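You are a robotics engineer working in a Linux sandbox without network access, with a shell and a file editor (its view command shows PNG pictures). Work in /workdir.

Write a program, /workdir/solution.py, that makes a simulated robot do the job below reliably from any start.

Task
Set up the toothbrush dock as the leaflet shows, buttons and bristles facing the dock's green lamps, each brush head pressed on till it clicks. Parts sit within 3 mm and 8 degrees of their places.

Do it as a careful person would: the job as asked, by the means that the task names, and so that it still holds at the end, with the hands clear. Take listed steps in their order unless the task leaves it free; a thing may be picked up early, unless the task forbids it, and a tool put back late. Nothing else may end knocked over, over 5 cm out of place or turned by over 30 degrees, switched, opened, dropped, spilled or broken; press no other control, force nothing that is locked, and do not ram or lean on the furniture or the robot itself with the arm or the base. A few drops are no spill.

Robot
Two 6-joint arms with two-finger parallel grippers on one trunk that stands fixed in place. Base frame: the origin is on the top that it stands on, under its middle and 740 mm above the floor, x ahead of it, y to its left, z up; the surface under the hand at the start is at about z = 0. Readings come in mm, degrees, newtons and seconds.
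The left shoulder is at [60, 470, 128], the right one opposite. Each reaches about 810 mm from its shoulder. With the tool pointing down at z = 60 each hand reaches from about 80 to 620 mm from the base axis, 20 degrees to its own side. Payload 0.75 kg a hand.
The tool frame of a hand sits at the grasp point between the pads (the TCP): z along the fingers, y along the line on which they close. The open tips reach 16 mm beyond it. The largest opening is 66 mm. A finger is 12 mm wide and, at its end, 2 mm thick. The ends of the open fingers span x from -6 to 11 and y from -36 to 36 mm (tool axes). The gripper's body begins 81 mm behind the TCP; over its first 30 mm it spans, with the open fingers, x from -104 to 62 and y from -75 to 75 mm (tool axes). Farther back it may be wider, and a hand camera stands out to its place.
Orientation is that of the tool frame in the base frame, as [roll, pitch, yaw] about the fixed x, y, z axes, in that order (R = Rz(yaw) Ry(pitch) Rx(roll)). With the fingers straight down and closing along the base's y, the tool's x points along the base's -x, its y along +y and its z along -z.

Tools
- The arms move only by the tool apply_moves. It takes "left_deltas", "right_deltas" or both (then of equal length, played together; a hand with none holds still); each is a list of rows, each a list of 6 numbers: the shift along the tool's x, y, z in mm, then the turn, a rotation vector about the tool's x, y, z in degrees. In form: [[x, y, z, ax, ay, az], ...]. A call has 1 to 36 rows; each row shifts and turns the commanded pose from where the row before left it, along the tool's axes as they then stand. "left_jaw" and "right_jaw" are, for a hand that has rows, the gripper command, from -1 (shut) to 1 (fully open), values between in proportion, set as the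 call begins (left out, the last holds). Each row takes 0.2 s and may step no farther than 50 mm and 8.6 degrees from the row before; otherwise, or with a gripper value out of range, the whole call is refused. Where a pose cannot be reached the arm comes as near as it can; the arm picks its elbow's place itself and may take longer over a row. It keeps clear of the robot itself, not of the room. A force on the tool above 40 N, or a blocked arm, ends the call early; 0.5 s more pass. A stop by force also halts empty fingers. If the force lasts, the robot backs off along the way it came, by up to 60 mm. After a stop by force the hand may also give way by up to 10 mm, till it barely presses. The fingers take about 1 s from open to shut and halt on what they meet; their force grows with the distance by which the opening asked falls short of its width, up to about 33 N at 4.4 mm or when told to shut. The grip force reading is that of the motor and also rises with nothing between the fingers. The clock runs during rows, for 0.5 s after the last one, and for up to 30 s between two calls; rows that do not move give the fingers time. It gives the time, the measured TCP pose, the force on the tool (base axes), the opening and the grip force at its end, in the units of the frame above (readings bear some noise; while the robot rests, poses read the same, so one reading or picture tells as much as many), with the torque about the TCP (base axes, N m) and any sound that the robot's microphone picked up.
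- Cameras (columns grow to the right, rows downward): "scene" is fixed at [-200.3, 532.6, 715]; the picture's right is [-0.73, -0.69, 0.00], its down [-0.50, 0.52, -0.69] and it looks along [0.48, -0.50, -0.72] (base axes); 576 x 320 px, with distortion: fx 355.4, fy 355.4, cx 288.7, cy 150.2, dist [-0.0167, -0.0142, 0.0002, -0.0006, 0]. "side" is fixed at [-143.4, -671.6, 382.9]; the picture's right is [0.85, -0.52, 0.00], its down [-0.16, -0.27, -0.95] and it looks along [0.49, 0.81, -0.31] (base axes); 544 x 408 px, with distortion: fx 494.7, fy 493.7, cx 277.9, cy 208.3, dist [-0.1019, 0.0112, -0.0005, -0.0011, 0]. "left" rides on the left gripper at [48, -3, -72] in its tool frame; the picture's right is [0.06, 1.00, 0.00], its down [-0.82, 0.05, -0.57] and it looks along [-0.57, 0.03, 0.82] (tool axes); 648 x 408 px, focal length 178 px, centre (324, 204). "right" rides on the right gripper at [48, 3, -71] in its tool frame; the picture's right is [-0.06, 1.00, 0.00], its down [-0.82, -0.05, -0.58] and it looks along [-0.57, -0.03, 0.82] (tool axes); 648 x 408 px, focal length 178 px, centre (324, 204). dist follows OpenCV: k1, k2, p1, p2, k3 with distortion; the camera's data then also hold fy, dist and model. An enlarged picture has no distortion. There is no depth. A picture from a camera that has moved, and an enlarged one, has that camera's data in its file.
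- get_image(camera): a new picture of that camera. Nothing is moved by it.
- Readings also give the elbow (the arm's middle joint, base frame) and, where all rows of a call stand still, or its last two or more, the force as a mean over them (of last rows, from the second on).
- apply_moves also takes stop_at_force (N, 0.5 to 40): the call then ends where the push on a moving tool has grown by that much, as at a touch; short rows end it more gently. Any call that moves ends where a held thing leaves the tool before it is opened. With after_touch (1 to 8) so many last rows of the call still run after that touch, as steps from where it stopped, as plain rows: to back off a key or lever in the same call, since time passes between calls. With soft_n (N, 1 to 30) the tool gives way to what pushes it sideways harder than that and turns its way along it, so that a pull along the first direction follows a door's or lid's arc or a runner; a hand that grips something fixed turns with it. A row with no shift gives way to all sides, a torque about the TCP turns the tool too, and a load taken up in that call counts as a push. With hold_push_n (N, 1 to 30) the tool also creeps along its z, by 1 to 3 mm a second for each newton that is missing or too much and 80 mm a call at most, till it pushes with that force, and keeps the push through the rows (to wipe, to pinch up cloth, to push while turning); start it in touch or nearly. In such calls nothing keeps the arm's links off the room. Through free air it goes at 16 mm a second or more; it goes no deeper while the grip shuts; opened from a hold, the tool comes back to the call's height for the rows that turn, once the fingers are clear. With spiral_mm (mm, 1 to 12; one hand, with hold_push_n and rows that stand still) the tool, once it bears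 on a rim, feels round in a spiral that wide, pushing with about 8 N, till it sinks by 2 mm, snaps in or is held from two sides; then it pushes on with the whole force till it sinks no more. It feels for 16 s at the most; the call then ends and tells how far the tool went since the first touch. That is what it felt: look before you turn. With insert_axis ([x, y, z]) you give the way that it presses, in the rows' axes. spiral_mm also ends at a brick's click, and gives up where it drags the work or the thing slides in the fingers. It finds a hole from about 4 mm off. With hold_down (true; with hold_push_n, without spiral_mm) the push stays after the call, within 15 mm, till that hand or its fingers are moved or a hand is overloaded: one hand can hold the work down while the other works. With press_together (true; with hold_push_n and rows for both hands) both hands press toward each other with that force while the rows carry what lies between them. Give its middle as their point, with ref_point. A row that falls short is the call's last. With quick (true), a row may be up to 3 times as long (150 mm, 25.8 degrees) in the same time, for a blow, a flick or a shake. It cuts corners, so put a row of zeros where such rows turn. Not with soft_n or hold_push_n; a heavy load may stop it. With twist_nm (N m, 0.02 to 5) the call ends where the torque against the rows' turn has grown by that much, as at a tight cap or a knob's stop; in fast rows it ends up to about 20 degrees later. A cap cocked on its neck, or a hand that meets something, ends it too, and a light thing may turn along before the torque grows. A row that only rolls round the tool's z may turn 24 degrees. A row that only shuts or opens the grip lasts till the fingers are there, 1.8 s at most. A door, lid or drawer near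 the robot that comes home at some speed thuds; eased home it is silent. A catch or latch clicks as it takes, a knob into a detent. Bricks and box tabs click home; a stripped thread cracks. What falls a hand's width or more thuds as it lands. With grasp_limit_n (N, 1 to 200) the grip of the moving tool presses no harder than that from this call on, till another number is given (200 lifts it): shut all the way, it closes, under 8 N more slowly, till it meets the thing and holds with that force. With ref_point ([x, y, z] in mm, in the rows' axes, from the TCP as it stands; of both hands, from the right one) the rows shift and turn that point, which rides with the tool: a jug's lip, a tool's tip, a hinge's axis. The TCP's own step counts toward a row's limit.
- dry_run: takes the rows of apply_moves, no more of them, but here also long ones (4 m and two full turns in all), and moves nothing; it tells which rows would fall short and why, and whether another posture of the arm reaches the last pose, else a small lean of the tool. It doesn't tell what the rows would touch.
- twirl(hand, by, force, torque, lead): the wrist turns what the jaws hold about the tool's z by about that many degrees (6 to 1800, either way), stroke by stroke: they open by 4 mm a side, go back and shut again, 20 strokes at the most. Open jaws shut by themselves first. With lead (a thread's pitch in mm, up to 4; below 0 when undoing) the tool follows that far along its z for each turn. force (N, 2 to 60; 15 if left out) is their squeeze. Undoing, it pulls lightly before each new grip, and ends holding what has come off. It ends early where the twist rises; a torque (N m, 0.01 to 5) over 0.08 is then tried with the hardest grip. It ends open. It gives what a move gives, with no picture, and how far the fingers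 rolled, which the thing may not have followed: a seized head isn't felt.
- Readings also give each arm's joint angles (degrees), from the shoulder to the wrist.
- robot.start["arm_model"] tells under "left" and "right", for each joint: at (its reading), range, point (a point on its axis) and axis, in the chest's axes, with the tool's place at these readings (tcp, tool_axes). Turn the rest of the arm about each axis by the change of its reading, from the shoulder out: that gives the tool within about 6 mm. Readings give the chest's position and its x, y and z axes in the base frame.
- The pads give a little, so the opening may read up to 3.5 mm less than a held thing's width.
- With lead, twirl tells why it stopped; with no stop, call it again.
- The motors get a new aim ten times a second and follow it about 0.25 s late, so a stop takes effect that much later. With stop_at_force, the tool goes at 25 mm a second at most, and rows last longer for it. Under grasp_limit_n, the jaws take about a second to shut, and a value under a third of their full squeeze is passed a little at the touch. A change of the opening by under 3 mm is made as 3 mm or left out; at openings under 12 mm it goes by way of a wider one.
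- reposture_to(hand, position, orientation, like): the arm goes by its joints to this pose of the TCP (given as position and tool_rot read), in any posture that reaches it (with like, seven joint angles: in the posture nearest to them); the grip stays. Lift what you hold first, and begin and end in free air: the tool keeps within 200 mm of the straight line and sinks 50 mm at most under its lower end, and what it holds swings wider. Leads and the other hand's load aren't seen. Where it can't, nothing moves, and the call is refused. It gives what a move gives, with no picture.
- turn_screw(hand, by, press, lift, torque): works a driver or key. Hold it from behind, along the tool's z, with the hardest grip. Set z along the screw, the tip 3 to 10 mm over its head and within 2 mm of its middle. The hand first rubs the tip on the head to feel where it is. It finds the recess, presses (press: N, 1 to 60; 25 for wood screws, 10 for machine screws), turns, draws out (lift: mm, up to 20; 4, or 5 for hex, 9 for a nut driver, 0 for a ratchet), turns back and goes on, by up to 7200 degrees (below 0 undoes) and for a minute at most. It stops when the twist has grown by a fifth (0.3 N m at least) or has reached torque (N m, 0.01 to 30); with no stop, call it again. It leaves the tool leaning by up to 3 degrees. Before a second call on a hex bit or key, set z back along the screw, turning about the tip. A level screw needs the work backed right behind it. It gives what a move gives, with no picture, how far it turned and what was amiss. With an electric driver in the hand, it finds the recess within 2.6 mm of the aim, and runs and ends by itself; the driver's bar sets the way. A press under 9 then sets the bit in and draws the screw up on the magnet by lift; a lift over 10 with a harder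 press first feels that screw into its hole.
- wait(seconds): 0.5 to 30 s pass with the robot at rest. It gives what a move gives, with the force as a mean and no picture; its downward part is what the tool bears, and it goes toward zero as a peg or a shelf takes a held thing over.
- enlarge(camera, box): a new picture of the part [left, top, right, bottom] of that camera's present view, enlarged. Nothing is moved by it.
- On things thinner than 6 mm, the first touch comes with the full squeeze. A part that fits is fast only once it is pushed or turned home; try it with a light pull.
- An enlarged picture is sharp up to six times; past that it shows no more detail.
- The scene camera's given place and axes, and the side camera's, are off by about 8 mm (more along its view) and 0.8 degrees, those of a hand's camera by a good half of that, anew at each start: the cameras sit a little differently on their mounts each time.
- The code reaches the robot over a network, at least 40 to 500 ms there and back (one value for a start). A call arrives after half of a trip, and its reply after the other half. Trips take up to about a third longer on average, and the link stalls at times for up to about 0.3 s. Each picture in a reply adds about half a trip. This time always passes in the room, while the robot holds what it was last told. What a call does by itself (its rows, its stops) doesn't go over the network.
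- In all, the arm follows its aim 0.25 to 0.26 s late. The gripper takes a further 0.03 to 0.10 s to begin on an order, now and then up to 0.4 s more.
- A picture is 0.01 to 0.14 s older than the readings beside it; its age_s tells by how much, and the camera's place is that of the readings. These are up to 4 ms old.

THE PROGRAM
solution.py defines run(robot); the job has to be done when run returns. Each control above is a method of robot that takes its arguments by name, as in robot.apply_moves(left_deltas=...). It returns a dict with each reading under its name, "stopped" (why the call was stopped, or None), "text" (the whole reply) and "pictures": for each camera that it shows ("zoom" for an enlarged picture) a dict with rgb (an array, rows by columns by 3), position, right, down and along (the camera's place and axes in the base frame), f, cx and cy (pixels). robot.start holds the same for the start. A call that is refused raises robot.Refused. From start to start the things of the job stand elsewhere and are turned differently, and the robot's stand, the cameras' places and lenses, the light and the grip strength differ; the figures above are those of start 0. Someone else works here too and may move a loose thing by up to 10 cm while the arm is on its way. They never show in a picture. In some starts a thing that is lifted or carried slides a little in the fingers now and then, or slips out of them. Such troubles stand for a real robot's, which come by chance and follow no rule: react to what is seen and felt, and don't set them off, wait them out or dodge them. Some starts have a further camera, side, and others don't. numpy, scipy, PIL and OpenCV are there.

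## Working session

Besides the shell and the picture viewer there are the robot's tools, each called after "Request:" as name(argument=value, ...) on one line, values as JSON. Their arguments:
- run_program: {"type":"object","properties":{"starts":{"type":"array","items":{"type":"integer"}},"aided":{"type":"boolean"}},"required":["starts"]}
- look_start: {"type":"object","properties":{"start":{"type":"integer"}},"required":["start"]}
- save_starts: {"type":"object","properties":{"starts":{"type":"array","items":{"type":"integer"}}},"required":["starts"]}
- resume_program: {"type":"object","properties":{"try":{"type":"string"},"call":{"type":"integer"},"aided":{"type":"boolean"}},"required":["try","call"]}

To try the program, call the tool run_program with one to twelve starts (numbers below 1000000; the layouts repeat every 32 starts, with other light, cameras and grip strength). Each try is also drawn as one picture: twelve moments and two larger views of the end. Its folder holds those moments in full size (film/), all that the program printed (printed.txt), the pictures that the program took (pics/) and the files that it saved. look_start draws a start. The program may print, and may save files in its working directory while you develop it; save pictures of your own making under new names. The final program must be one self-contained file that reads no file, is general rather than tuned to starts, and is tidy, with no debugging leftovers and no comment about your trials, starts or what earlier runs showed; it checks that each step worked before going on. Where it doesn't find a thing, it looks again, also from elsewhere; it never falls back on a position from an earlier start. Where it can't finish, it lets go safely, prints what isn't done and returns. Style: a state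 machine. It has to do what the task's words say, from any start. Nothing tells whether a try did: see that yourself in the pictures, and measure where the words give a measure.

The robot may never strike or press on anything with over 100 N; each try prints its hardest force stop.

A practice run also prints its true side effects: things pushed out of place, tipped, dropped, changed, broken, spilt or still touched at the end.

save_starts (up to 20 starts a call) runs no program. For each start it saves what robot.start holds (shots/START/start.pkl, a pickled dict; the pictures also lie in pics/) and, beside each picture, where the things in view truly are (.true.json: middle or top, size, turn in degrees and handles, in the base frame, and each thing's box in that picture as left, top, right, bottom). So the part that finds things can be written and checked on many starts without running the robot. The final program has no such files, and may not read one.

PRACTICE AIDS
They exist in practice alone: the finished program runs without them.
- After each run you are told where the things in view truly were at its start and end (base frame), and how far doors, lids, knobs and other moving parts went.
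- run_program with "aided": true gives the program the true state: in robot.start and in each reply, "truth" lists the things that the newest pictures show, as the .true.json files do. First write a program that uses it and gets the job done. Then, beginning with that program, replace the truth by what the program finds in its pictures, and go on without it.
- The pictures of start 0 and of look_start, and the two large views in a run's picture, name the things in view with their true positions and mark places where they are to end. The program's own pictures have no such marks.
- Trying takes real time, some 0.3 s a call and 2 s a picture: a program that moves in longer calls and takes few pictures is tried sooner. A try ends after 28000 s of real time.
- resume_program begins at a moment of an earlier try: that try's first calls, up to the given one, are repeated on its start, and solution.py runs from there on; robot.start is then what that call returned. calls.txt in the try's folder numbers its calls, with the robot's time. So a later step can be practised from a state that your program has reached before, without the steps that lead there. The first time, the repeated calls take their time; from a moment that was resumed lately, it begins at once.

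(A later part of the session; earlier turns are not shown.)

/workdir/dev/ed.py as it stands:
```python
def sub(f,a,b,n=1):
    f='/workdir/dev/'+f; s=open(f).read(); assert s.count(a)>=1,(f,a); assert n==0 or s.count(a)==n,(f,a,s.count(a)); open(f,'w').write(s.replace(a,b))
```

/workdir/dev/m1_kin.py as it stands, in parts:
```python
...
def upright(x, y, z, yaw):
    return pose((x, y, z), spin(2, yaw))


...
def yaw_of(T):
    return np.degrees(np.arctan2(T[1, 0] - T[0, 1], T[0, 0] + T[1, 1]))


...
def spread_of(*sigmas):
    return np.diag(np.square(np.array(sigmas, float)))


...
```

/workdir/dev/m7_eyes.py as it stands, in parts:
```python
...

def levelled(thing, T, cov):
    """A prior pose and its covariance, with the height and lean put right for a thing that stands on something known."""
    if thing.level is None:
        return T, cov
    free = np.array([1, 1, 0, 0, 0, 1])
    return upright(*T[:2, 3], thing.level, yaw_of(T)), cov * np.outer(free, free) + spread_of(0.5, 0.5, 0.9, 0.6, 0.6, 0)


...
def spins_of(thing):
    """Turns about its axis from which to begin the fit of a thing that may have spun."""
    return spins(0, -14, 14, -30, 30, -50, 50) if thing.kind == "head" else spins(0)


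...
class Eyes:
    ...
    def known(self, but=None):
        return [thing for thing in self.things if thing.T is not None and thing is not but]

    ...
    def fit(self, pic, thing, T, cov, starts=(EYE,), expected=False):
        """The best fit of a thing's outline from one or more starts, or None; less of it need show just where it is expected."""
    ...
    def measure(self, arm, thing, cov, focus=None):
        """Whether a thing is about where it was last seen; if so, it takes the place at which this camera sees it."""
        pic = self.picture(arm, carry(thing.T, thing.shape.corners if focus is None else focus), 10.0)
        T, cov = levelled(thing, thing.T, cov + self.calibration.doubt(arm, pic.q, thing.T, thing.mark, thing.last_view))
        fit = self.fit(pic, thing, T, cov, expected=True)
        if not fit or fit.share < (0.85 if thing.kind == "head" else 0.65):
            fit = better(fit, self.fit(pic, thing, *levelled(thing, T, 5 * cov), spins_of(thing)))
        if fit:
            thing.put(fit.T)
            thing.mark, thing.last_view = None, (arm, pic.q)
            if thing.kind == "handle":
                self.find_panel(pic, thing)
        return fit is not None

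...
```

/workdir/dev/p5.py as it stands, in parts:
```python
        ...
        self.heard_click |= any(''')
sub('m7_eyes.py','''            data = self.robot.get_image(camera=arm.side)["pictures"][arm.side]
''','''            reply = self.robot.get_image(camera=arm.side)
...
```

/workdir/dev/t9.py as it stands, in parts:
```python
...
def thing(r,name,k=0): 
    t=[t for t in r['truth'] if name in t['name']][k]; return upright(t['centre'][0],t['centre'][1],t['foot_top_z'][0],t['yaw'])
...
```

```bash
cd /workdir/dev; cat m8_job.py | head -400
```

```text
from m7_eyes import *  # BUILD-DROP
from contextlib import suppress  # BUILD-TOP
from enum import Enum  # BUILD-TOP
from itertools import permutations  # BUILD-TOP
# ---------------------------------------------------------------- the job, as a state machine

State = Enum("State", "RAISE_HANDS SURVEY CHOOSE FIND_FRONT PICK CARRY SET_DOWN ALIGN INSERT PRESS TURN RELEASE CHECK RECOVER PUT_ASIDE VERIFY LET_GO PARK DONE")

# places to look at the table from, for the left hand: x, y, z, heading, tilt; a list for each attempt
LOOKOUTS = (((290, 230, 320, 180, 0), (225, 270, 305, 180, 26), (330, 240, 320, 180, -14)),
            ((200, 160, 290, 150, 16), (330, 400, 320, 90, -15), (330, 140, 310, -150, -15)),
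            ((180, 330, 310, -120, 10), (260, 110, 300, 100, 0), (350, 330, 320, 180, -12)))
PARKING = (250, 470, 300, 180, 0)
ENTRY = {"tray": POST_TOP - DOCK_TOP, "handle": POST_TOP - DOCK_TOP - TRAY_FLOOR, "ring": COLLAR_TOP - SHOULDER_TOP, "head": SHAFT_TOP - COLLAR_TOP}
AIM_WITHIN = {"tray": 0.6, "handle": 0.8, "ring": 0.9, "head": 0.6}
CARRY_RISE, CLEAR_HEIGHT = 60.0, 310.0
SEATED_WITHIN = {"tray": (5.0, 2.5), "handle": (6.0, 4.0), "ring": (5.0, 8.0), "head": (8.0, 8.0)}   # height and lean; a part that is caught stands well above
SHAFT_GRIP = 21.0   # height over its seat from which a head may grip the shaft
MOST_FORCE = 32.0
AWKWARD = 10.0   # cost of a grasp at a seat beyond which another order of the steps is sought
HANDLE_TOP = box_corners((36, 36, 70), (0, 0, 140))
MOST_FAILURES, MOST_MISHAPS, MOST_SEARCHES = 8, 40, 3


class Lost(Exception):
    """A thing isn't where it was last seen."""


class Step:
    """A part and its seat on the thing beneath it."""

    def __init__(self, part, base, offset, needs):
        self.part, self.base, self.offset, self.needs = part, base, pose(offset), needs
        self.focus = HANDLE_TOP if base.kind == "handle" else None
        self.seated = self.done = self.clicked = self.front_sought = False
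        self.twist = 0.0   # by which a seated handle and its head are turned off the lamps
        self.failures, self.full_presses, self.barred = 0, 0, []

    @property
    def seat(self):
        return self.base.T @ self.offset

    @property
    def ready(self):
        return self.base.T is not None and all(need.done for need in self.needs)

    @property
    def on_base(self):
        off = (inv(self.seat) @ self.part.T)[:3, 3] if self.base.T is not None else np.full(3, np.inf)
        return np.linalg.norm(off[:2]) < 8 and -14 < off[2] < ENTRY[self.part.kind] + 4

    def judge(self):
        """Decides from the poses of part and base, as one camera has just seen them, whether the step is done."""
        part, base, off = self.part, self.base, inv(self.seat) @ self.part.T
        height, lean = SEATED_WITHIN[part.kind]
        self.clicked = self.clicked and self.on_base
        pressed = part.kind != "head" or self.clicked or self.full_presses > 1 and off[2, 3] < 2.5
        self.done = self.seated = self.on_base and off[2, 3] < height and lean_of(off) < lean and pressed
        part.rests_on = base if self.on_base else None
        part.level = base.level + self.offset[2, 3] if self.seated and base.level is not None else None
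        base.riders.pop(part, None)
        if self.seated:
            part.put(self.seat @ upright(0, 0, 0, yaw_of(off)))
        if self.seated and base.kind == "handle":
            base.riders[part] = inv(base.T) @ part.T
        if self.seated and part.kind == "handle":
            turns = [yaw_of(off @ offset) for piece, offset in part.pieces if piece.kind != "ring"]
            self.twist = (min(turns) + max(turns)) / 2
            self.done = part.faced and (np.abs(turns).max() < min(3.5 + self.failures, 7.0) or abs(self.twist) < 2)
        if self.on_base and part.kind == "handle":   # the tray can't leave from under a handle
            for tray in self.needs:
                tray.part.put(tray.seat)
                tray.part.rests_on, tray.done, tray.seated = base, True, True
        trace("judge", self.part.name, six(off), self.done, self.twist)  # DEV


class Job:
    def __init__(self, robot):
        self.robot = robot
        self.arms = [Arm(robot, side) for side in ("left", "right")]
        self.dock, self.leaflet, tray = make_dock(), make_leaflet(), make_tray()
        block, board = make_holders()
        layers = [[Step(tray, self.dock, (0, POST_Y, DOCK_TOP), [])], [], [], []]
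        for number, k in enumerate((1, 0, 2)):
            handle, ring, head = make_handle(BRUSHES[k][0]), make_ring(BRUSHES[k][1]), make_head(number + 1)
            handle.holder, head.holder = block, board
            layers[1].append(Step(handle, self.dock, ((k - 1) * POST_PITCH, POST_Y, DOCK_TOP + TRAY_FLOOR), layers[0]))
            layers[2].append(Step(ring, handle, (0, 0, SHOULDER_TOP), layers[1][-1:]))
            layers[3].append(Step(head, handle, (0, 0, COLLAR_TOP), layers[2][-1:]))
        self.steps = sum(layers, [])
        self.things = [make_pole(), self.dock, self.leaflet, board, block] + [step.part for step in self.steps]
        self.eyes = Eyes(robot, self.arms, self.things)
        self.step, self.plan, self.goal_turn = None, None, EYE
        self.errands = []   # steps whose parts are first to be put aside
        self.searching, self.parked, self.leaflet_guess = True, set(), None
        self.mishaps = self.reviews = self.carries = 0

    def run(self, state=State.RAISE_HANDS):
        while state is not State.DONE:
            trace_state(self, state)  # DEV
            try:
                state = getattr(self, state.name.lower())()
            except Lost as lost:
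                trace("LOST", lost.args[0].name)  # DEV
                self.forget(lost.args[0])
                state = self.after_mishap(state)
            except Exception as trouble:
                trace_trouble(trouble)  # DEV
                state = self.after_mishap(state)
        left = [step.part.name for step in self.steps if not step.done]
        print("Not in place: " + ", ".join(left) if left else "The dock is set up.")

    def after_mishap(self, state):
        self.mishaps += 1
        if self.step:
            self.step.failures += 1
        if state in (State.LET_GO, State.PARK):
            return State.PARK if state is State.LET_GO else State.DONE
        return State.RECOVER if self.mishaps < MOST_MISHAPS else State.LET_GO

    # ------------------------------------------------------------ moving about

    def other(self, arm):
        return self.arms[1 - self.arms.index(arm)]

    def placed(self, but=None):
        """The things with their poses; one that is lost still counts as being where it was."""
        poses = [(thing, thing.was if thing.T is None else thing.T) for thing in self.things if thing is not but and not thing.rides]
        poses += [(self.leaflet, self.leaflet_guess)] if self.leaflet.T is None else []
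        return [(thing, T) for thing, T in poses if T is not None]

    def space(self, arm):
        """The arm's room; while things are being sought, it keeps above all that they might fill."""
        placed, floor = self.placed(but=arm.load), 0.0
        if self.searching and not arm.load:
            floor = max([thing.top + 25 for thing in self.things if thing.T is None and thing is not self.leaflet], default=0.0)
            if self.leaflet.T is None:
                placed += [(self.leaflet, upright(520, y, 0, -90)) for y in (-200, 200)]
        return Space(arm, self.other(arm), placed, floor)

    def lookout(self, arm, place):
        x, y, z, heading, tilt = place
        side = np.sign(SHOULDER[arm.side][1])
        return arm.joints_for(pose((x, side * y, z), tool_down(side * heading, tilt)))

    def go(self, arm, q, opening=None):
        """Travels to these joint angles, with the other arm parked."""
        if joint_room(q) < -0.4:
            raise Interrupted("the place is out of reach")
        self.make_room(arm)
        self.travel(arm, q, opening)

    def make_room(self, arm):
        other = self.other(arm)
        if other not in self.parked:
            self.travel(other, self.lookout(other, PARKING))
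            self.parked.add(other)

    def travel(self, arm, q, opening=None):
        route = self.space(arm).route(arm.goal, q, max(arm.opening, opening or 0), load_balls(arm))
        if route is None:
            raise Interrupted("there is no free way")
        self.parked.discard(arm)
        arm.travel(route, 24.0 if arm.load else 36.0, opening=opening)

    @staticmethod
    def rise(arm, height, pace=15.0, **options):
        """Goes straight up or down, as far as the arm reaches."""
        path = arm.joints_for(shifted(arm.tool_at(arm.goal), np.outer(np.linspace(0, height, 2 + int(abs(height) / pace))[1:], UP)))
        path[:, 0] = np.clip(path[:, 0], Q_LOW[0], Q_HIGH[0])
        path = path[np.cumprod(joint_room(path) > min(joint_room(arm.goal), 0) - 0.3) > 0]
        if abs(height) > 1 and len(path):
            arm.travel(path, 1.1 * pace, **options)

    # ------------------------------------------------------------ finding things

    def sought(self, patience):
        """The things that aren't found, but for those that so many searches have missed."""
        return [thing for thing in self.things if thing.T is None and thing.misses < patience]

    def cargo(self, thing):
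        """All that stands on a thing."""
        return [piece for other in self.things if other.rests_on is thing for piece in [other] + self.cargo(other)]

    def forget(self, thing):
        """Marks a thing as not found, with all that it stood on or under, since they may have moved together."""
        while thing.rests_on:
            thing = thing.rests_on
        lost = [piece for piece in [thing] + self.cargo(thing) if piece.T is not None]
        for piece in lost:
            piece.was, piece.T = piece.T, None
            piece.mark = piece.last_view = piece.level = None
            piece.sighted = False
            if not any(rider.kind == "head" for rider in piece.riders):
                piece.riders = {}
        for step in self.steps:
            if step.part in lost and not step.part.rides:
                step.done = step.seated = step.front_sought = False

    def note_drop(self, arm):
        """Marks the part that left the fingers as not found; over its seat, it may have fallen into place."""
        part, arm.load, on_base = arm.load, None, self.step.on_base
        pieces = [part] + self.cargo(part)
        self.forget(part)
        for piece in pieces:
            piece.fell_at, piece.was = piece.was[:3, 3], None
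        if on_base:
            part.was = self.step.seat @ self.goal_turn @ pose(SHAFT_GRIP * UP * (part.kind == "head"))

    def look_around(self, attempt):
        views = []
        for arm in self.arms:
            for place in LOOKOUTS[attempt] if not arm.load else ():
                q = self.lookout(arm, place)
                if joint_room(q) > 0 and self.space(arm).gaps(q[None], FULL_OPENING).min() > 8:
                    self.go(arm, q, FULL_OPENING)
                    views.append(self.eyes.picture(arm))
        return views

    def evidence(self, thing, views):
        for pic in views:
            pic.camera = pic.arm.camera_at(pic.q)
        cargo = self.cargo(thing) + [other for other in self.things if other.holder is thing and other.T is None]
        return Evidence(views, thing, [other for other in self.eyes.known(but=thing) if other is not thing.holder], cargo)

    def visit(self, arm, thing, T, facing=None, unlike=()):
        """Takes the arm's camera to where it sees a thing well; False if there is no such place."""
        self.make_room(arm)
        for q in self.eyes.viewpoints(self.space(arm), thing, T, facing, unlike)[:4]:
            with suppress(Interrupted):
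                self.travel(arm, q, FULL_OPENING)
                return True
        return False

    def arms_near(self, T):
        """The arms with empty hands, the nearer first."""
        return sorted((arm for arm in self.arms if not arm.load), key=lambda arm: np.linalg.norm(T[:3, 3] - SHOULDER[arm.side]))

    def inspect(self, thing, T, arms):
        """Looks closely at where a thing is guessed to be; if its outline fits, it is found, and the arm is returned."""
        propped = thing.fell_at is not None and thing.rests_on is None and (lean_of(T) > 1 or T[2, 3] > 1)
        cov = loose_spread(T, 9, 4) if thing.kind == "leaflet" else loose_spread(T, 4, 4, *((4, 4) if propped or lies(T) else (0.5, 0.4)))
        postures = {arm: [] for arm in arms}
        for arm in 2 * arms[:1] + 2 * arms[1:]:
            if sum(map(len, postures.values())) < (3 if thing.rests_on else 2) and self.visit(arm, thing, T, unlike=postures[arm]):
                postures[arm].append(arm.q)
                fit, pic = self.eyes.identify(arm, thing, T, cov)
                if fit:
                    thing.put(fit.T)
                    thing.last_view = arm, pic.q
                    if thing.kind in ("dock", "holder"):
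                        thing.mark, thing.level = self.eyes.calibration.add(arm, pic.q, fit), 0.0
                        self.update_marks()
                    return arm
        return None

    def update_marks(self):
        for thing in self.things:
            if thing.mark is not None:
                thing.T = self.eyes.calibration.marks[thing.mark]

    def calibrate(self, arm):
        """Views the dock from new postures till the arm's errors are known; False if the dock is no longer there."""
        postures, misses = [seen[1] for seen in self.eyes.calibration.sightings if seen[0] is arm], 0
        while misses < 3 and sum(seen[0] is arm for seen in self.eyes.calibration.sightings) < 4:
            fit = None
            if self.visit(arm, self.dock, self.dock.T, unlike=postures):
                postures.append(arm.q)
                fit, pic = self.eyes.identify(arm, self.dock, self.dock.T, loose_spread(self.dock.T, 0.5, 0.2), self.dock.mark)
            if fit and abs(wrap(yaw_of(fit.T) - yaw_of(self.dock.T))) < 25:
                self.eyes.calibration.add(arm, pic.q, fit, self.dock.mark)
                self.update_marks()
            else:
                misses += 1
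        return misses < 3

    def guess_leaflet(self, views):
        """Notes where the leaflet roughly stands, a little too near rather than too far, to keep clear of it till it is found."""
        for _, T in guesses(self.evidence(self.leaflet, views))[:1]:
            self.leaflet_guess = shifted(T, (-15, 0, 0))

    def find_dock_first(self, views):
        """Finds the dock before the arms are calibrated, when each picture has to stand by itself."""
        found = [(score, T, pic.arm) for pic in views for score, T in guesses(self.evidence(self.dock, [pic]))]
        for score, T, arm in sorted(found, key=lambda guess: -guess[0])[:5]:
            if self.inspect(self.dock, T, [arm]):
                if not (self.calibrate(arm) and self.calibrate(self.other(arm))):
                    self.forget(self.dock)
                return

    def is_free(self, thing, T):
        """Whether a thing can be here without cutting into another."""
        others = [(other, other.T) for other in self.eyes.known(but=thing) if other is not thing.holder and other.holder is not thing]
        return Space(self.arms[0], None, others).room_for(carry(T, thing.inner)[None], 0.0)[0] > 1

    def candidates(self, thing, views):
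        """Poses at which to look for a thing: where it stood, on what carried it; in its holder; wherever its colour shows."""
        support, holder = thing.rests_on, thing.holder
        if thing.was is not None:
            yield support.T @ inv(support.was) @ thing.was if support and support.T is not None else thing.was
        thing.rests_on, thing.faced, evidence = None, thing.kind != "handle", self.evidence(thing, views)
        if holder and holder.T is not None:
            slots = holder.T @ upright(0, 0, 0, 180.0 * (holder.T[0, 1] < 0)) @ np.array(holder.slots)
            yield from (T for T in slots[np.argsort(-evidence.scores(slots).sum(0))] if self.is_free(thing, T))
        last = thing.fell_at if thing.was is None else thing.was[:3, 3]
        for area in [TABLE_AREA] if last is None else [last[:2, None] + (-135, 135), TABLE_AREA]:
            trace("guesses", thing.name, [(round(score, 2), six(T).round()) for score, T in guesses(evidence, area)])  # DEV
            yield from (T for score, T in guesses(evidence, area) if self.is_free(thing, T))
        thing.rests_on = support

    def find(self, thing, views):
        for T in self.candidates(thing, views):
            arm = self.inspect(thing, T, self.arms_near(T))
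            if arm:
                holder = thing.holder
                in_holder = holder and holder.T is not None and np.linalg.norm((holder.T @ np.array(holder.slots) - thing.T)[:, :3, 3], axis=1).min() < 7
                thing.rests_on, level = (holder, holder.slots[0][2, 3]) if in_holder else (None, 0.0)
                thing.level = level if abs(thing.T[2, 3] - level) < 3.5 and lean_of(thing.T) < 3 else None
                for step in self.steps:
                    if step.part is thing and step.on_base:
                        self.judge(step, arm)
                return

    def remeasure(self, arm, thing, cov, focus=None):
        """Checks that a thing is where it was, and takes its place as this camera now sees it."""
        if not (self.eyes.measure(arm, thing, cov, focus) or self.eyes.measure(arm, thing, cov + loose_spread(thing.T, 6, 6))):
            raise Lost(thing)

    def see_load(self, arm):
        """Measures how the part sits in the fingers, and tells whether it has slid much."""
        before = arm.in_hand
        if not self.eyes.measure_load(arm):
            raise Interrupted("the part doesn't show in the fingers")
        return np.abs(six(inv(before) @ arm.in_hand)).max() > 4

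    def judge(self, step, arm):
        """Judges a step whose part this arm has just measured."""
        self.eyes.measure(arm, step.base, loose_spread(step.base.T, 1.0, 0.7), step.focus)
        step.judge()

    def review(self, step):
        """Judges a step anew from a good view of its part, and of the head that the part may carry."""
        part, postures, seen = step.part, [], False
        part.sighted = False
        for arm in 2 * self.arms_near(part.T):
            if self.visit(arm, part, part.T, -part.T[:3, 1] if part.kind == "handle" else None, postures):
                postures.append(arm.q)
                if self.eyes.measure(arm, part, loose_spread(part.T, 1.5, 2.5)):
                    for other in self.steps:
                        head = other.part
                        if head.kind == "head" and head in part.riders and self.eyes.measure(arm, head, loose_spread(head.T, 1.0, 3.0)):
                            other.judge()
                    self.judge(step, arm)
                    seen = True
                    if part.kind != "handle" or part.sighted:
                        break
        if postures and not seen:
            raise Lost(part)

    # ------------------------------------------------------------ states

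    def raise_hands(self):
        for arm in self.arms:
            self.rise(arm, max(CLEAR_HEIGHT - arm.tool[2, 3], 0), 25.0)
        for arm in self.arms:
            arm.travel([self.lookout(arm, PARKING)], 36.0)
            self.parked.add(arm)
        for arm in self.arms:
            for place in LOOKOUTS[0]:
                self.go(arm, self.lookout(arm, place), FULL_OPENING)
                self.eyes.picture(arm)
                pics = []
                for opening in (FULL_OPENING, 24.0):
                    arm.set_opening(opening)
                    pics.append(self.eyes.picture(arm, carry(arm.tool, box_corners((14, opening + 24, 26), (3, 0, 4))), 12.0))
                if self.eyes.find_fingers(arm, pics):
                    break
        return State.SURVEY

    def survey(self):
        self.searching = True
        for attempt in range(len(LOOKOUTS)):
            views = self.look_around(attempt)
            trace_views(self, views)  # DEV
            if self.leaflet.T is None:
                self.guess_leaflet(views)
            if len(self.eyes.calibration.sightings) < 8:
                self.find_dock_first(views)
                if self.dock.T is None:
                    continue
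            for thing in sorted(self.sought(MOST_SEARCHES), key=lambda thing: thing.kind == "tray" and thing.rests_on is self.dock):
                if thing.T is None and (thing.rests_on in (None, thing.holder) or thing.rests_on.T is not None):
                    self.find(thing, views)
            if not self.sought(MOST_SEARCHES):
                break
        for thing in self.things:
            thing.misses = thing.misses + 1 if thing.T is None else 0
        self.searching = False
        trace_survey(self)  # DEV
        return self.going_on()
```

```bash
cd /workdir/dev; cat m8_job.py | tail -n +401
```

```text
    def going_on(self):
        """The state from which to go on after an interruption."""
        if not any(arm.load for arm in self.arms):
            return State.CHOOSE
        if self.step.failures >= MOST_FAILURES + 3:
            return State.LET_GO
        return State.CARRY if self.step.ready and self.carries < 3 and self.step.failures < MOST_FAILURES else State.PUT_ASIDE

    def planner(self):
        part = self.step.part
        return Planner(self.arms, self.placed(but=part), part, self.step.seat if self.step.ready else None)

    def choose(self):
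        """Takes the next step that is open and can be done, and plans the part's next move."""
        for self.step in self.errands[:1]:
            if self.step.part.T is not None and self.step.failures < MOST_FAILURES + 2:
                self.plan = self.planner().best(self.step.barred, aside=True)
                if self.plan:
                    trace_plan(self)  # DEV
                    return State.PICK
        self.errands = []
        steps = [step for step in self.steps if not step.done and step.failures < MOST_FAILURES and step.part.T is not None and step.ready]
        if not steps:
            self.step = self.plan = None
            return State.SURVEY if self.sought(MOST_SEARCHES) else State.VERIFY
        self.step = step = self.first_of([step for step in steps if step.part.kind == steps[0].part.kind])
        if step.part.kind == "handle" and not (step.part.sighted or step.front_sought or lies(step.part.T)):
            return State.FIND_FRONT
        self.plan = self.planner().best(step.barred)
        if self.plan:
            trace_plan(self)  # DEV
            return State.PICK
        step.failures += 3
        self.errands = self.errands_to_free(step)
        if not self.errands:
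            raise Lost(step.part)
        return State.CHOOSE

    def first_of(self, steps):
        """The first of these steps, unless it takes another order to keep the earlier parts from shutting in a later seat."""
        def seat_cost(step, before):
            placed = dict(self.placed(but=step.part)) | {other.part: other.seat for other in before}
            planner = Planner(self.arms, list(placed.items()), step.part, step.seat)
            return min(planner.seat_costs(arm, grasps_of(step.part, EYE)).min() for arm in self.arms)

        if len(steps) == 1 or steps[0].part.kind == "ring":
            return steps[0]
        return min(permutations(steps), key=lambda order: max(AWKWARD, *(seat_cost(step, order[:k]) for k, step in enumerate(order))))[0]

    def errands_to_free(self, step):
        """For a part that is hemmed in: the steps of the fewest seated handles or loose heads in its way, and its own; each part goes aside."""
        tall = [other for other in self.steps if other is not step and other.part.T is not None and other.part.kind == ("handle" if other.done else "head")]
        tall.sort(key=lambda other: np.linalg.norm(other.part.T[:2, 3] - carry(step.part.T, step.part.middle)[:2]))
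        for count in range(1, min(len(tall), 3) + 1):
            gone = [other.part for other in tall[:count]]
            rest = [(thing, T) for thing, T in self.placed(but=step.part) if thing not in gone]
            if Planner(self.arms, rest, step.part, None).best(aside=True):
                return tall[:count] + [step]
        return []

    def find_front(self):
        """Looks at a handle from one side after the other till its panel shows."""
        step, handle = self.step, self.step.part
        step.front_sought = True
        (near, far), from_front = self.arms_near(handle.T), set()
        for arm, turn in ((near, 0), (near, 110), (near, -110), (far, 40), (far, 180), (near, 180)):
            if handle.sighted or handle.faced and arm in from_front:
                continue
            if handle.faced:
                from_front.add(arm)
            if self.visit(arm, handle, handle.T, spin(2, 0 if handle.faced else turn) @ -handle.T[:3, 1]):
                self.remeasure(arm, handle, loose_spread(handle.T, 2.5, 3, 0.5, 0.6))
                if handle.faced and step.on_base:
                    self.judge(step, arm)
        return State.CHOOSE

    def see_part(self, cov, most_turn):
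        """Measures the part that is to be picked, and tells by how much it is spun; the grasp follows only a slight spin."""
        part, before = self.step.part, self.step.part.T
        self.remeasure(self.plan.arm, part, cov)
        turn = yaw_of(inv(before) @ part.T)
        if lies(part.T) or abs(turn) > most_turn and part.kind != "tray":
            self.plan.tool = upright(0, 0, 0, -turn) @ self.plan.tool
        return abs(turn)

    def pick(self):
        part, plan, arm = self.step.part, self.plan, self.plan.arm
        stays = self.step.on_base and not self.errands and (part.kind == "head" or self.step.seated and part.faced and abs(self.step.twist) < 25)
        self.step.barred.append((arm, plan.tool))
        self.go(arm, arm.joints_for(shifted(part.T @ plan.tool, RISE_OVER[part.kind] * UP)), plan.opening)
        turn = self.see_part(loose_spread(part.T, 2.5, 3, 0.5, 0.6), 20)
        cost = hand_cost(Space(arm, None, self.placed()), (part.T @ plan.tool)[None], np.array([plan.opening]), 20.0)[0]
        if not np.isfinite(cost) or turn > 20 and not lies(part.T):
            raise Interrupted("the grasp no longer fits")
        arm.slide(*shifted(part.T @ plan.tool, np.outer((RISE_OVER[part.kind] - 8, 10), UP)))
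        arm.correct(0.6)
        for _ in range(3):
            arm.settle(part.T @ plan.tool, 0.9)
            self.see_part(loose_spread(part.T, 1.0, 1.5, 0.5, 0.4), 6)
            off = six(inv(part.T @ plan.tool) @ arm.tool)
            trace("grasp off", off)  # DEV
            miss = np.abs(off[:3] / (1.5, 1.0, 2.0)).max()
            if miss < 1:
                break
        if miss > 2.2:
            raise Interrupted("the fingers do not get round the part")
        if stays:
            self.eyes.measure(arm, self.step.base, loose_spread(self.step.base.T, 1.0, 0.7), self.step.focus)
        arm.set_opening(0.0)
        trace("grip", arm.opening, plan.width)  # DEV
        if not max(plan.width - 5, 0.3) < arm.opening < plan.width + 2.5:
            raise Interrupted("the fingers did not close on the part")
        if part.kind == "tray":   # the closing fingers turn it square with them
            skew = wrap(4 * np.degrees(np.arctan2(plan.tool[1, 1], plan.tool[0, 1]))) / 4
            part.put(turned_about(part.T, carry(arm.tool, PAD), spin(2, skew)))
        in_hand = inv(arm.tool) @ part.T
        in_hand[1, 3] -= carry(in_hand, carry(plan.tool, PAD))[1]
        arm.load, arm.in_hand, arm.held_width = part, in_hand, arm.opening
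        part.rests_on = part.mark = part.level = None
        self.goal_turn, self.carries = EYE, 0
        if stays:
            plan.spot = None
            return State.PRESS if part.kind == "head" else State.TURN
        self.step.done = self.step.seated = False
        self.rise(arm, CARRY_RISE, 10.0)
        self.see_load(arm)
        self.step.barred.pop()
        part.holder = None
        if not part.faced and plan.spot is None and self.step.failures < MOST_FAILURES // 2:
            self.step.failures += 2
            return State.PUT_ASIDE
        return State.CARRY

    def goal(self):
        """Where the part in the hand is to go."""
        return (self.step.seat if self.plan.spot is None else self.plan.spot) @ self.goal_turn

    def upward(self):
        return self.step.seat[:3, 2] if self.plan.spot is None else UP

    def aim(self, height):
        """The tool's pose with the part so high over its goal."""
        return shifted(self.goal(), height * self.upward()) @ inv(self.plan.arm.in_hand)

    def height(self):
        """How high the part is over its goal."""
        return (self.step.part.T - self.goal())[:3, 3] @ self.upward()

    def stuck_on(self):
        """Whether the part in the hand is a head so far down its shaft that it would lift the handle."""
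        step = self.step
        return step.part.kind == "head" and self.plan.spot is None and step.base.T is not None and self.height() < SHAFT_GRIP

    def carry(self):
        arm, part = self.plan.arm, self.step.part
        self.goal_turn, turns = EYE, likenesses_of(part)
        self.carries += 1
        tools = self.goal() @ turns @ inv(arm.in_hand)
        space = Space(arm, None, self.placed(but=part) + [(part, self.goal())])
        cost = hand_cost(space, tools, np.full(len(tools), self.plan.opening), CARRY_RISE)
        cost += np.linalg.norm((arm.joints_for(tools) - arm.goal) * JOINT_COST, axis=1) / 150
        if not np.isfinite(cost).any():
            self.carries += 3
            raise Interrupted("the part can't be placed as it is held")
        self.goal_turn = turns[cost.argmin()]
        self.go(arm, arm.joints_for(self.aim(CARRY_RISE)))
        return State.ALIGN if self.plan.spot is None else State.SET_DOWN

    def put_aside(self):
        """Finds a spot on the table for a part that can't go to its seat as it is held."""
        self.step.barred.append((self.plan.arm, self.plan.tool))
        self.plan.spot = self.planner().spot_for(self.plan.arm, self.plan.opening)
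        return State.LET_GO if self.plan.spot is None else State.CARRY

    def set_down(self):
        arm = self.plan.arm
        self.eyes.measure_load(arm)
        arm.slide(self.aim(16.0))
        arm.correct(0.6)
        arm.settle(self.aim(6.0), 1.0)
        if not self.lower(1.0, -1.0, -3.0, -5.0, -7.0, -9.0):
            raise Interrupted("the part did not meet the table")
        return State.RELEASE

    def lower(self, *heights):
        """Lowers the part through these heights over its goal till something bears it, and tells whether something does."""
        arm = self.plan.arm
        for height in heights:
            arm.slide(self.aim(height), pace=4.0)
            trace("lower", height, self.height(), arm.force)  # DEV
            if arm.force[2] > TOUCH or height <= -3 and self.height() > height + 2:
                return True
        return False

    def see_base(self, arm, least):
        """Measures the base, if at least so many points of its outline are in sight."""
        base, focus = self.step.base, self.step.focus
        if self.eyes.shows(arm, arm.q, base, focus) >= least:
            self.remeasure(arm, base, loose_spread(base.T, 1.0, 0.7, 0.5, 0.4), focus)

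    def peek(self, arm):
        """Moves aside, and tips the hand, as far as it takes for the camera to see the base past the part in the hand."""
        space, hover, views = self.space(arm), self.aim(CARRY_RISE), []
        asides = np.vstack([[0, 0, 0], around(25, [0], 8), around(50, [0], 8)]) @ self.goal()[:3, :3].T
        for tip, spread in ((0, 1), (14, 1), (0, 2), (28, 1)):
            postures = arm.joints_for(shifted(hover @ step_of((0, 0, 0, 0, tip, 0)), spread * asides + tip * UP))
            for q, aside in zip(postures, spread * np.linalg.norm(asides, axis=1)):
                if joint_room(q) > 0.5 and space.gaps(q[None], arm.opening, load_balls(arm)).min() > 10:
                    shown = self.eyes.shows(arm, q, self.step.base, self.step.focus)
                    views.append((min(shown, 120) - 0.6 * aside - tip - 100 * (shown < 45), aside + tip, q))
            if any(worth > 10 for worth, _, _ in views):
                break
        worth, way, q = max(views, key=lambda view: view[0], default=(0, 0, None))
        trace("peek", worth, way)  # DEV
        if way:
            self.travel(arm, q)
        return way > 0

    def align(self):
        arm, step = self.plan.arm, self.step
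        height, within = ENTRY[step.part.kind] + 4.0, AIM_WITHIN[step.part.kind]
        aside = self.peek(arm)
        if self.see_load(arm) and self.carries < 3:
            return State.CARRY
        self.see_base(arm, 35)
        if aside:
            self.travel(arm, arm.joints_for(self.aim(CARRY_RISE)))
        arm.slide(self.aim(CARRY_RISE), self.aim(height + 10))
        arm.correct(0.6)
        for attempt in range(4):
            arm.settle(self.aim(height), within, arm.in_hand[:3, 3])
            if self.see_load(arm) and self.carries < 3:
                return State.CARRY
            self.see_base(arm, 90)
            off = six(inv(self.goal() @ pose(height * UP)) @ step.part.T)
            trace("align", attempt, off)  # DEV
            if np.linalg.norm(off[:2]) < within + 0.15 * attempt and abs(off[2]) < 3 and np.abs(off[3:]).max() < 1 + 0.3 * attempt:
                break
        return State.INSERT

    def insert(self):
        kind = self.step.part.kind
        self.lower(ENTRY[kind] - 3.5, ENTRY[kind] - 6.5)
        if self.height() > ENTRY[kind] - 2.7:
            raise Interrupted("the part does not go on")
        if kind == "head":
            return State.PRESS
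        self.lower(0.5, -2.5)
        if self.height() > SEATED_WITHIN[kind][0]:
            raise Interrupted("the part does not go down")
        return State.RELEASE

    def press(self):
        """Pushes the head down its shaft, with no more force than keeps it going, till it clicks."""
        arm, seat, force = self.plan.arm, self.goal(), 0.0
        arm.heard_click = home = False
        while not home and force < MOST_FORCE and carry(inv(seat) @ arm.tool, PAD)[2] > 6.5:
            before, home = self.height(), arm.heard_click   # one more stroke follows the click
            arm.push(self.aim(before - 2.5), -force * seat[:3, 2], seat[:3, 3])
            trace("press", force, six(inv(self.goal()) @ arm.load.T), arm.force, arm.heard_click, carry(inv(seat) @ arm.tool, PAD)[2], arm.opening)  # DEV
            arm.correct(0.5, arm.joints_for(self.aim(self.height())))
            if self.height() > before - 1.5 and not arm.heard_click:
                force += 2.5
                if force in (7.5, 15.0):
                    self.eyes.measure_load(arm)
        self.step.full_presses += force >= MOST_FORCE
        return State.RELEASE

    def turn(self):
        """Twists a handle on its post till the brush faces the lamps."""
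        arm = self.plan.arm
        arm.slide(turned_about(arm.tool_at(arm.goal), self.step.part.T[:3, 3], spin(2, -self.step.twist)), pace=5.0)
        return State.RELEASE

    def release(self):
        arm, step = self.plan.arm, self.step
        arm.relax()
        step.clicked |= arm.heard_click and self.stuck_on()
        height = 0.0 if step.clicked else max(self.height(), 0.0)
        step.part.put(shifted(self.goal(), height * self.upward()) @ upright(0, 0, 0, yaw_of(inv(self.goal()) @ step.part.T)))
        step.part.rests_on = step.base if self.plan.spot is None else None
        step.part.level = None if step.part.rests_on or lies(step.part.T) else 0.0
        step.part.last_view, step.part.sighted, step.front_sought = (arm, arm.q), False, False
        arm.load, arm.heard_click, self.errands = None, False, self.errands[1:]
        arm.set_opening(self.plan.opening)
        self.rise(arm, RISE_OVER[step.part.kind], 12.0)
        return State.CHECK

    def check(self):
        arm, step = self.plan.arm, self.step
        try:
            self.remeasure(arm, step.part, loose_spread(step.part.T, 1.5, 3.0, 1.5, 1.2))
            if self.plan.spot is None:
                self.judge(step, arm)
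        except Lost:
            if self.plan.spot is not None:
                raise
            self.review(step)
        if step.seated and step.part.kind == "handle" and not step.part.sighted:
            step.front_sought = True
            self.review(step)
        step.failures += 0 if step.done else 1 if self.plan.spot is None else 0.5
        return State.CHOOSE

    def recover(self):
        """Gets the hands clear after a mishap, and goes on from what is left."""
        for arm in self.arms:
            if arm in self.parked:
                continue
            if arm.dropped:
                self.note_drop(arm)
            if arm.load and self.stuck_on() and self.step.on_base:
                return State.RELEASE
            if not arm.load and self.plan and arm is self.plan.arm and arm.opening < self.plan.opening - 3:
                arm.set_opening(self.plan.opening)
            self.rise(arm, np.clip(CLEAR_HEIGHT - arm.tool[2, 3], 0, CARRY_RISE if arm.load else 90.0), 12.0)
        return State.SURVEY if self.sought(1) else self.going_on()

    def verify(self):
        """Looks the finished dock over, and opens again any step that no longer holds."""
        self.reviews += 1
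        done = [step for step in self.steps if step.done]
        if not done or self.reviews > 3:
            return State.PARK
        for step in done:
            if step.part.kind == "handle":
                self.review(step)
        return State.PARK if all(step.done for step in done) else State.CHOOSE

    def let_go(self):
        """Lowers a part that can't be put anywhere else till it touches, and opens the fingers."""
        for arm in self.arms:
            if arm.load:
                with suppress(Interrupted):
                    self.rise(arm, -arm.load.T[2, 3], 8.0, stop_at_force=8)
                self.note_drop(arm)
                arm.set_opening(self.plan.opening)
                self.rise(arm, 90.0)
        return State.SURVEY if self.mishaps < MOST_MISHAPS else State.PARK

    def park(self):
        for arm in self.arms:
            self.make_room(arm)
        return State.DONE


def run(robot):
    Job(robot).run()
```

```bash
cd /workdir/dev; mkdir -p bak9 && cp m*.py build.py dev_trace.py bak9/; cat > /tmp/e1.py <<'EOF'
from ed import sub
sub('m7_eyes.py','''def levelled(thing, T, cov):
    """A prior pose and its covariance, with the height and lean put right for a thing that stands on something known."""
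    if thing.level is None:
        return T, cov
    free = np.array([1, 1, 0, 0, 0, 1])
    return upright(*T[:2, 3], thing.level, yaw_of(T)), cov * np.outer(free, free) + spread_of(0.5, 0.5, 0.9, 0.6, 0.6, 0)
''','''def levelled(thing, T, cov, up=0.9, lean=0.6):
    """A prior pose and its covariance, with the height and lean put right for a thing that stands on something known."""
    if thing.level is None:
        return T, cov
    free = np.array([1, 1, 0, 0, 0, 1])
    return upright(*T[:2, 3], thing.level, yaw_of(T)), cov * np.outer(free, free) + spread_of(0.5, 0.5, up, lean, lean, 0)
''')
sub('m7_eyes.py','''self.fit(pic, thing, *levelled(thing, T, 5 * cov), spins_of(thing)))''','''self.fit(pic, thing, *levelled(thing, T, 5 * cov, 2.5, 1.2), spins_of(thing)))''')
EOF
PYTHONPATH=. python3 /tmp/e1.py; python3 build.py; cat m3_edge.py | sed -n 60,184p
```

```text
2549 lines
    """How well colours fit a stuff, from 0 to 1."""
    top, sat = rgb.max(-1), saturation(rgb)
    if stuff not in HUES:
        warm = (rgb[..., 0] - rgb[..., 2]) / (top + 12)
        if stuff in (WHITE, ROUNDED):
            return ramp(sat, 0.36, 0.2) * ramp(top, 50, 90)
        if stuff == SHADED:
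            return ramp(sat, 0.36, 0.2) * ramp(top, 15, 35)
        if stuff == BLACK:
            return ramp(warm, 0.3, 0.14) * ramp(top, 150, 100) * ramp(sat, 0.45, 0.3)
        if stuff == STEEL:
            return ramp(sat, 0.6, 0.4)
        return ramp(warm, 0.16, 0.04) * ramp(sat, 0.42, 0.3)
    weakest = HUES[stuff][2]
    return hue_match(rgb, stuff) * ramp(vividness(rgb), weakest - 0.12, weakest)


def find_edges(pic, uv, normal, stuff, reach, keep=3):
    """The best few edges along each normal: their offsets in pixels and their merits."""
    offsets = np.arange(-reach - 5, reach + 6)
    along = np.column_stack([-normal[:, 1], normal[:, 0]])
    grid = uv[:, None] + offsets[None, :, None] * normal[:, None]
    profile = np.mean([pic.colours(grid + k * along[:, None]) for k in (-2, -1, 0, 1, 2)], 0)
    slope = gaussian_filter1d(profile, 1.0, axis=1, order=1)
    inside = (np.roll(profile, 2, 1) + np.roll(profile, 3, 1)) / 2
    outside = (np.roll(profile, -2, 1) + np.roll(profile, -3, 1)) / 2
    strength = np.linalg.norm(slope, axis=2)
    shading = 0.7 * np.roll(strength, 3, 1) * (stuff == ROUNDED)[:, None]   # the soft slope of a rounded edge is no outline
    merit = 1 - np.exp(-np.maximum(strength - shading - 1.0, 0) / (3 + 0.04 * np.minimum(inside.max(2), outside.max(2))))
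    for kind in np.unique(stuff):
        rows = stuff == kind
        a, b = inside[rows], outside[rows]
        fits = likeness(a, kind)
        if kind in (WHITE, ROUNDED):
            fits *= np.maximum(ramp(a.min(2) - b.min(2), 0, 0.12 * a.min(2) + 8), ramp(saturation(b) - saturation(a), 0.05, 0.2))
        elif kind == SHADED:
            contrast = np.log((a.mean(2) + 10) / (b.mean(2) + 10))
            fits *= np.maximum(np.maximum(ramp(contrast, 0, 0.15), 0.7 * ramp(-contrast, 0.1, 0.5)), ramp(saturation(b) - saturation(a), 0.05, 0.2))
        elif kind in (BLACK, BUTTON):
            fits = np.maximum(fits * ramp(b.max(2) - a.max(2), -4, 10), ramp(b.max(2) / (a.max(2) + 5), 1.35, 1.8) * ramp(a.max(2), 125, 95))
        elif kind == SLATE:
            fits *= 1 - 0.8 * likeness(b, kind) * ramp(np.abs(a.max(2) - b.max(2)), 70, 35)
        elif kind != STEEL:
            paler = ramp(vividness(a) - vividness(b), 0.02, 0.16)
            fits = hue_match(a, kind) * ramp(vividness(a) / HUES[kind][2], 0.5, 0.8) * np.maximum(paler, 1 - 0.8 * hue_match(b, kind))
        merit[rows] *= fits
    before, after = np.roll(strength, 1, 1), np.roll(strength, -1, 1)
    merit *= (strength >= before) & (strength > after) & (np.abs(offsets) <= reach) & pic.holds(grid, 3)
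    best = np.argsort(-merit, 1)[:, :keep]
    fine = offsets + np.clip(0.5 * (before - after) / np.minimum(before - 2 * strength + after, -1e-6), -0.5, 0.5)
    return np.take_along_axis(fine, best, 1), np.take_along_axis(merit, best, 1)


def sight_lines(pic, shape, T, others=(), margin=1.5):
    """A thing's unhidden outline in a picture: pixels, normals, stuff, and pixels moved per step of its pose."""
    M = inv(pic.camera) @ T
    points, normals, stuff = shape.outline(inv(M)[:3, 3])
    c = carry(M, points)
    uv = pic.centre + pic.f * c[:, :2] / np.maximum(c[:, 2:], 1.0)
    ok = (c[:, 2] > 12) & pic.holds(uv, 4)
    for other, place in others:
        if ok.any():
            back = inv(place)
            ok[ok] = ~other.blocks(carry(back, pic.camera[:3, 3]), carry(back @ T, points[ok]), margin)
    points, normals, stuff, c, uv = points[ok], normals[ok], stuff[ok], c[ok], uv[ok]
    flat = (normals @ M[:3, :3].T)[:, :2]
    scale = pic.f / (c[:, 2] * np.linalg.norm(flat, axis=1))
    return uv, unit(flat), stuff, np.hstack([normals, np.radians(np.cross(points, normals))]) * scale[:, None]


class Fit:
    """A pose found in pictures, the information that the edges gave about it, and the share of outline found."""

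    def __init__(self, T, info, share=0.0, count=0, miss=9.0, surprise=0.0):
        self.T, self.info, self.count, self.miss, self.surprise = T, info, count, miss, surprise
        self.share = share if surprise < MOST_SURPRISE else 0.0
        self.merit = self.share - 0.15 * miss - 0.004 * surprise ** 2


def fit_pose(pics, shape, T, cov, others=(), start=None, rounds=5, margin=1.5):
    """Fits a shape's outline to the edges in pictures, given a prior pose and its covariance in the shape's axes."""
    prior, weight = T, np.linalg.inv(cov)
    T, spread = (T, cov) if start is None else (start, cov / 5)
    fit = Fit(T, np.zeros((6, 6)))
    for turn in range(rounds):
        rows, found, merits = [], [], []
        for pic in pics:
            uv, normal, stuff, J = sight_lines(pic, shape, T, others, margin)
            if len(uv):
                doubt = np.sqrt(np.einsum("ij,jk,ik->i", J, spread, J))
                offsets, merit = find_edges(pic, uv, normal, stuff, int(np.clip(2.5 * np.percentile(doubt, 85) + 3, 4, 70)))
                rows.append(J), found.append(offsets), merits.append(merit)
        if sum(map(len, rows)) < 8:
            return fit
        J, found, merits = np.vstack(rows), np.vstack(found), np.vstack(merits)
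        doubt = np.sqrt(np.einsum("ij,jk,ik->i", J, spread, J))
        away, step = six(inv(prior) @ T), np.zeros(6)
        for shrink in (1.5, 1.0, 0.7, 0.5, 0.35, 0.25, 0.17, 0.12):
            width = np.maximum(doubt * shrink, 0.7)[:, None]
            miss = found - (J @ step)[:, None]
            vote = merits * np.exp(-0.5 * (miss / width) ** 2)
            vote /= vote.sum(1, keepdims=True) + 0.08
            vote /= width ** 2 + EDGE_BIAS ** 2
            info = (J * vote.sum(1, keepdims=True)).T @ J
            step = np.linalg.solve(info + weight, J.T @ (vote * found).sum(1) - weight @ away)
        T = T @ step_of(step)
        slack = np.hypot(1, SHAPE_ERROR * np.linalg.norm(J[:, :3], axis=1))
        miss = np.where(merits > 0.15, np.abs(found - (J @ step)[:, None]), 99).min(1) / slack
        good, away = miss < 1.5, six(inv(prior) @ T)
        fit = Fit(T, info, good.mean(), good.sum(), np.sqrt(np.mean(miss[good] ** 2)) if good.any() else 9.0, np.sqrt(away @ weight @ away))
        spread = spread * 0.12
        if turn >= 1 and np.percentile(doubt, 85) < 6 and np.abs(J @ step).max() < 1.0:
            break
    return fit


def best_fit(pics, shape, priors, others):
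    """The best fit from several prior poses; while it is poor, it is begun again from scattered poses."""
    fit, (T, cov) = max(((fit_pose(pics, shape, *prior, others), prior) for prior in priors), key=lambda pair: pair[0].merit)
    steps = np.random.default_rng(0).multivariate_normal(np.zeros(6), cov, 4)
    for step in np.vstack([steps, -steps]):
        if fit.share > 0.88:
            break
        fit = max(fit, fit_pose(pics, shape, T, cov, others, T @ step_of(step)), key=lambda fit: fit.merit)
    return fit
```

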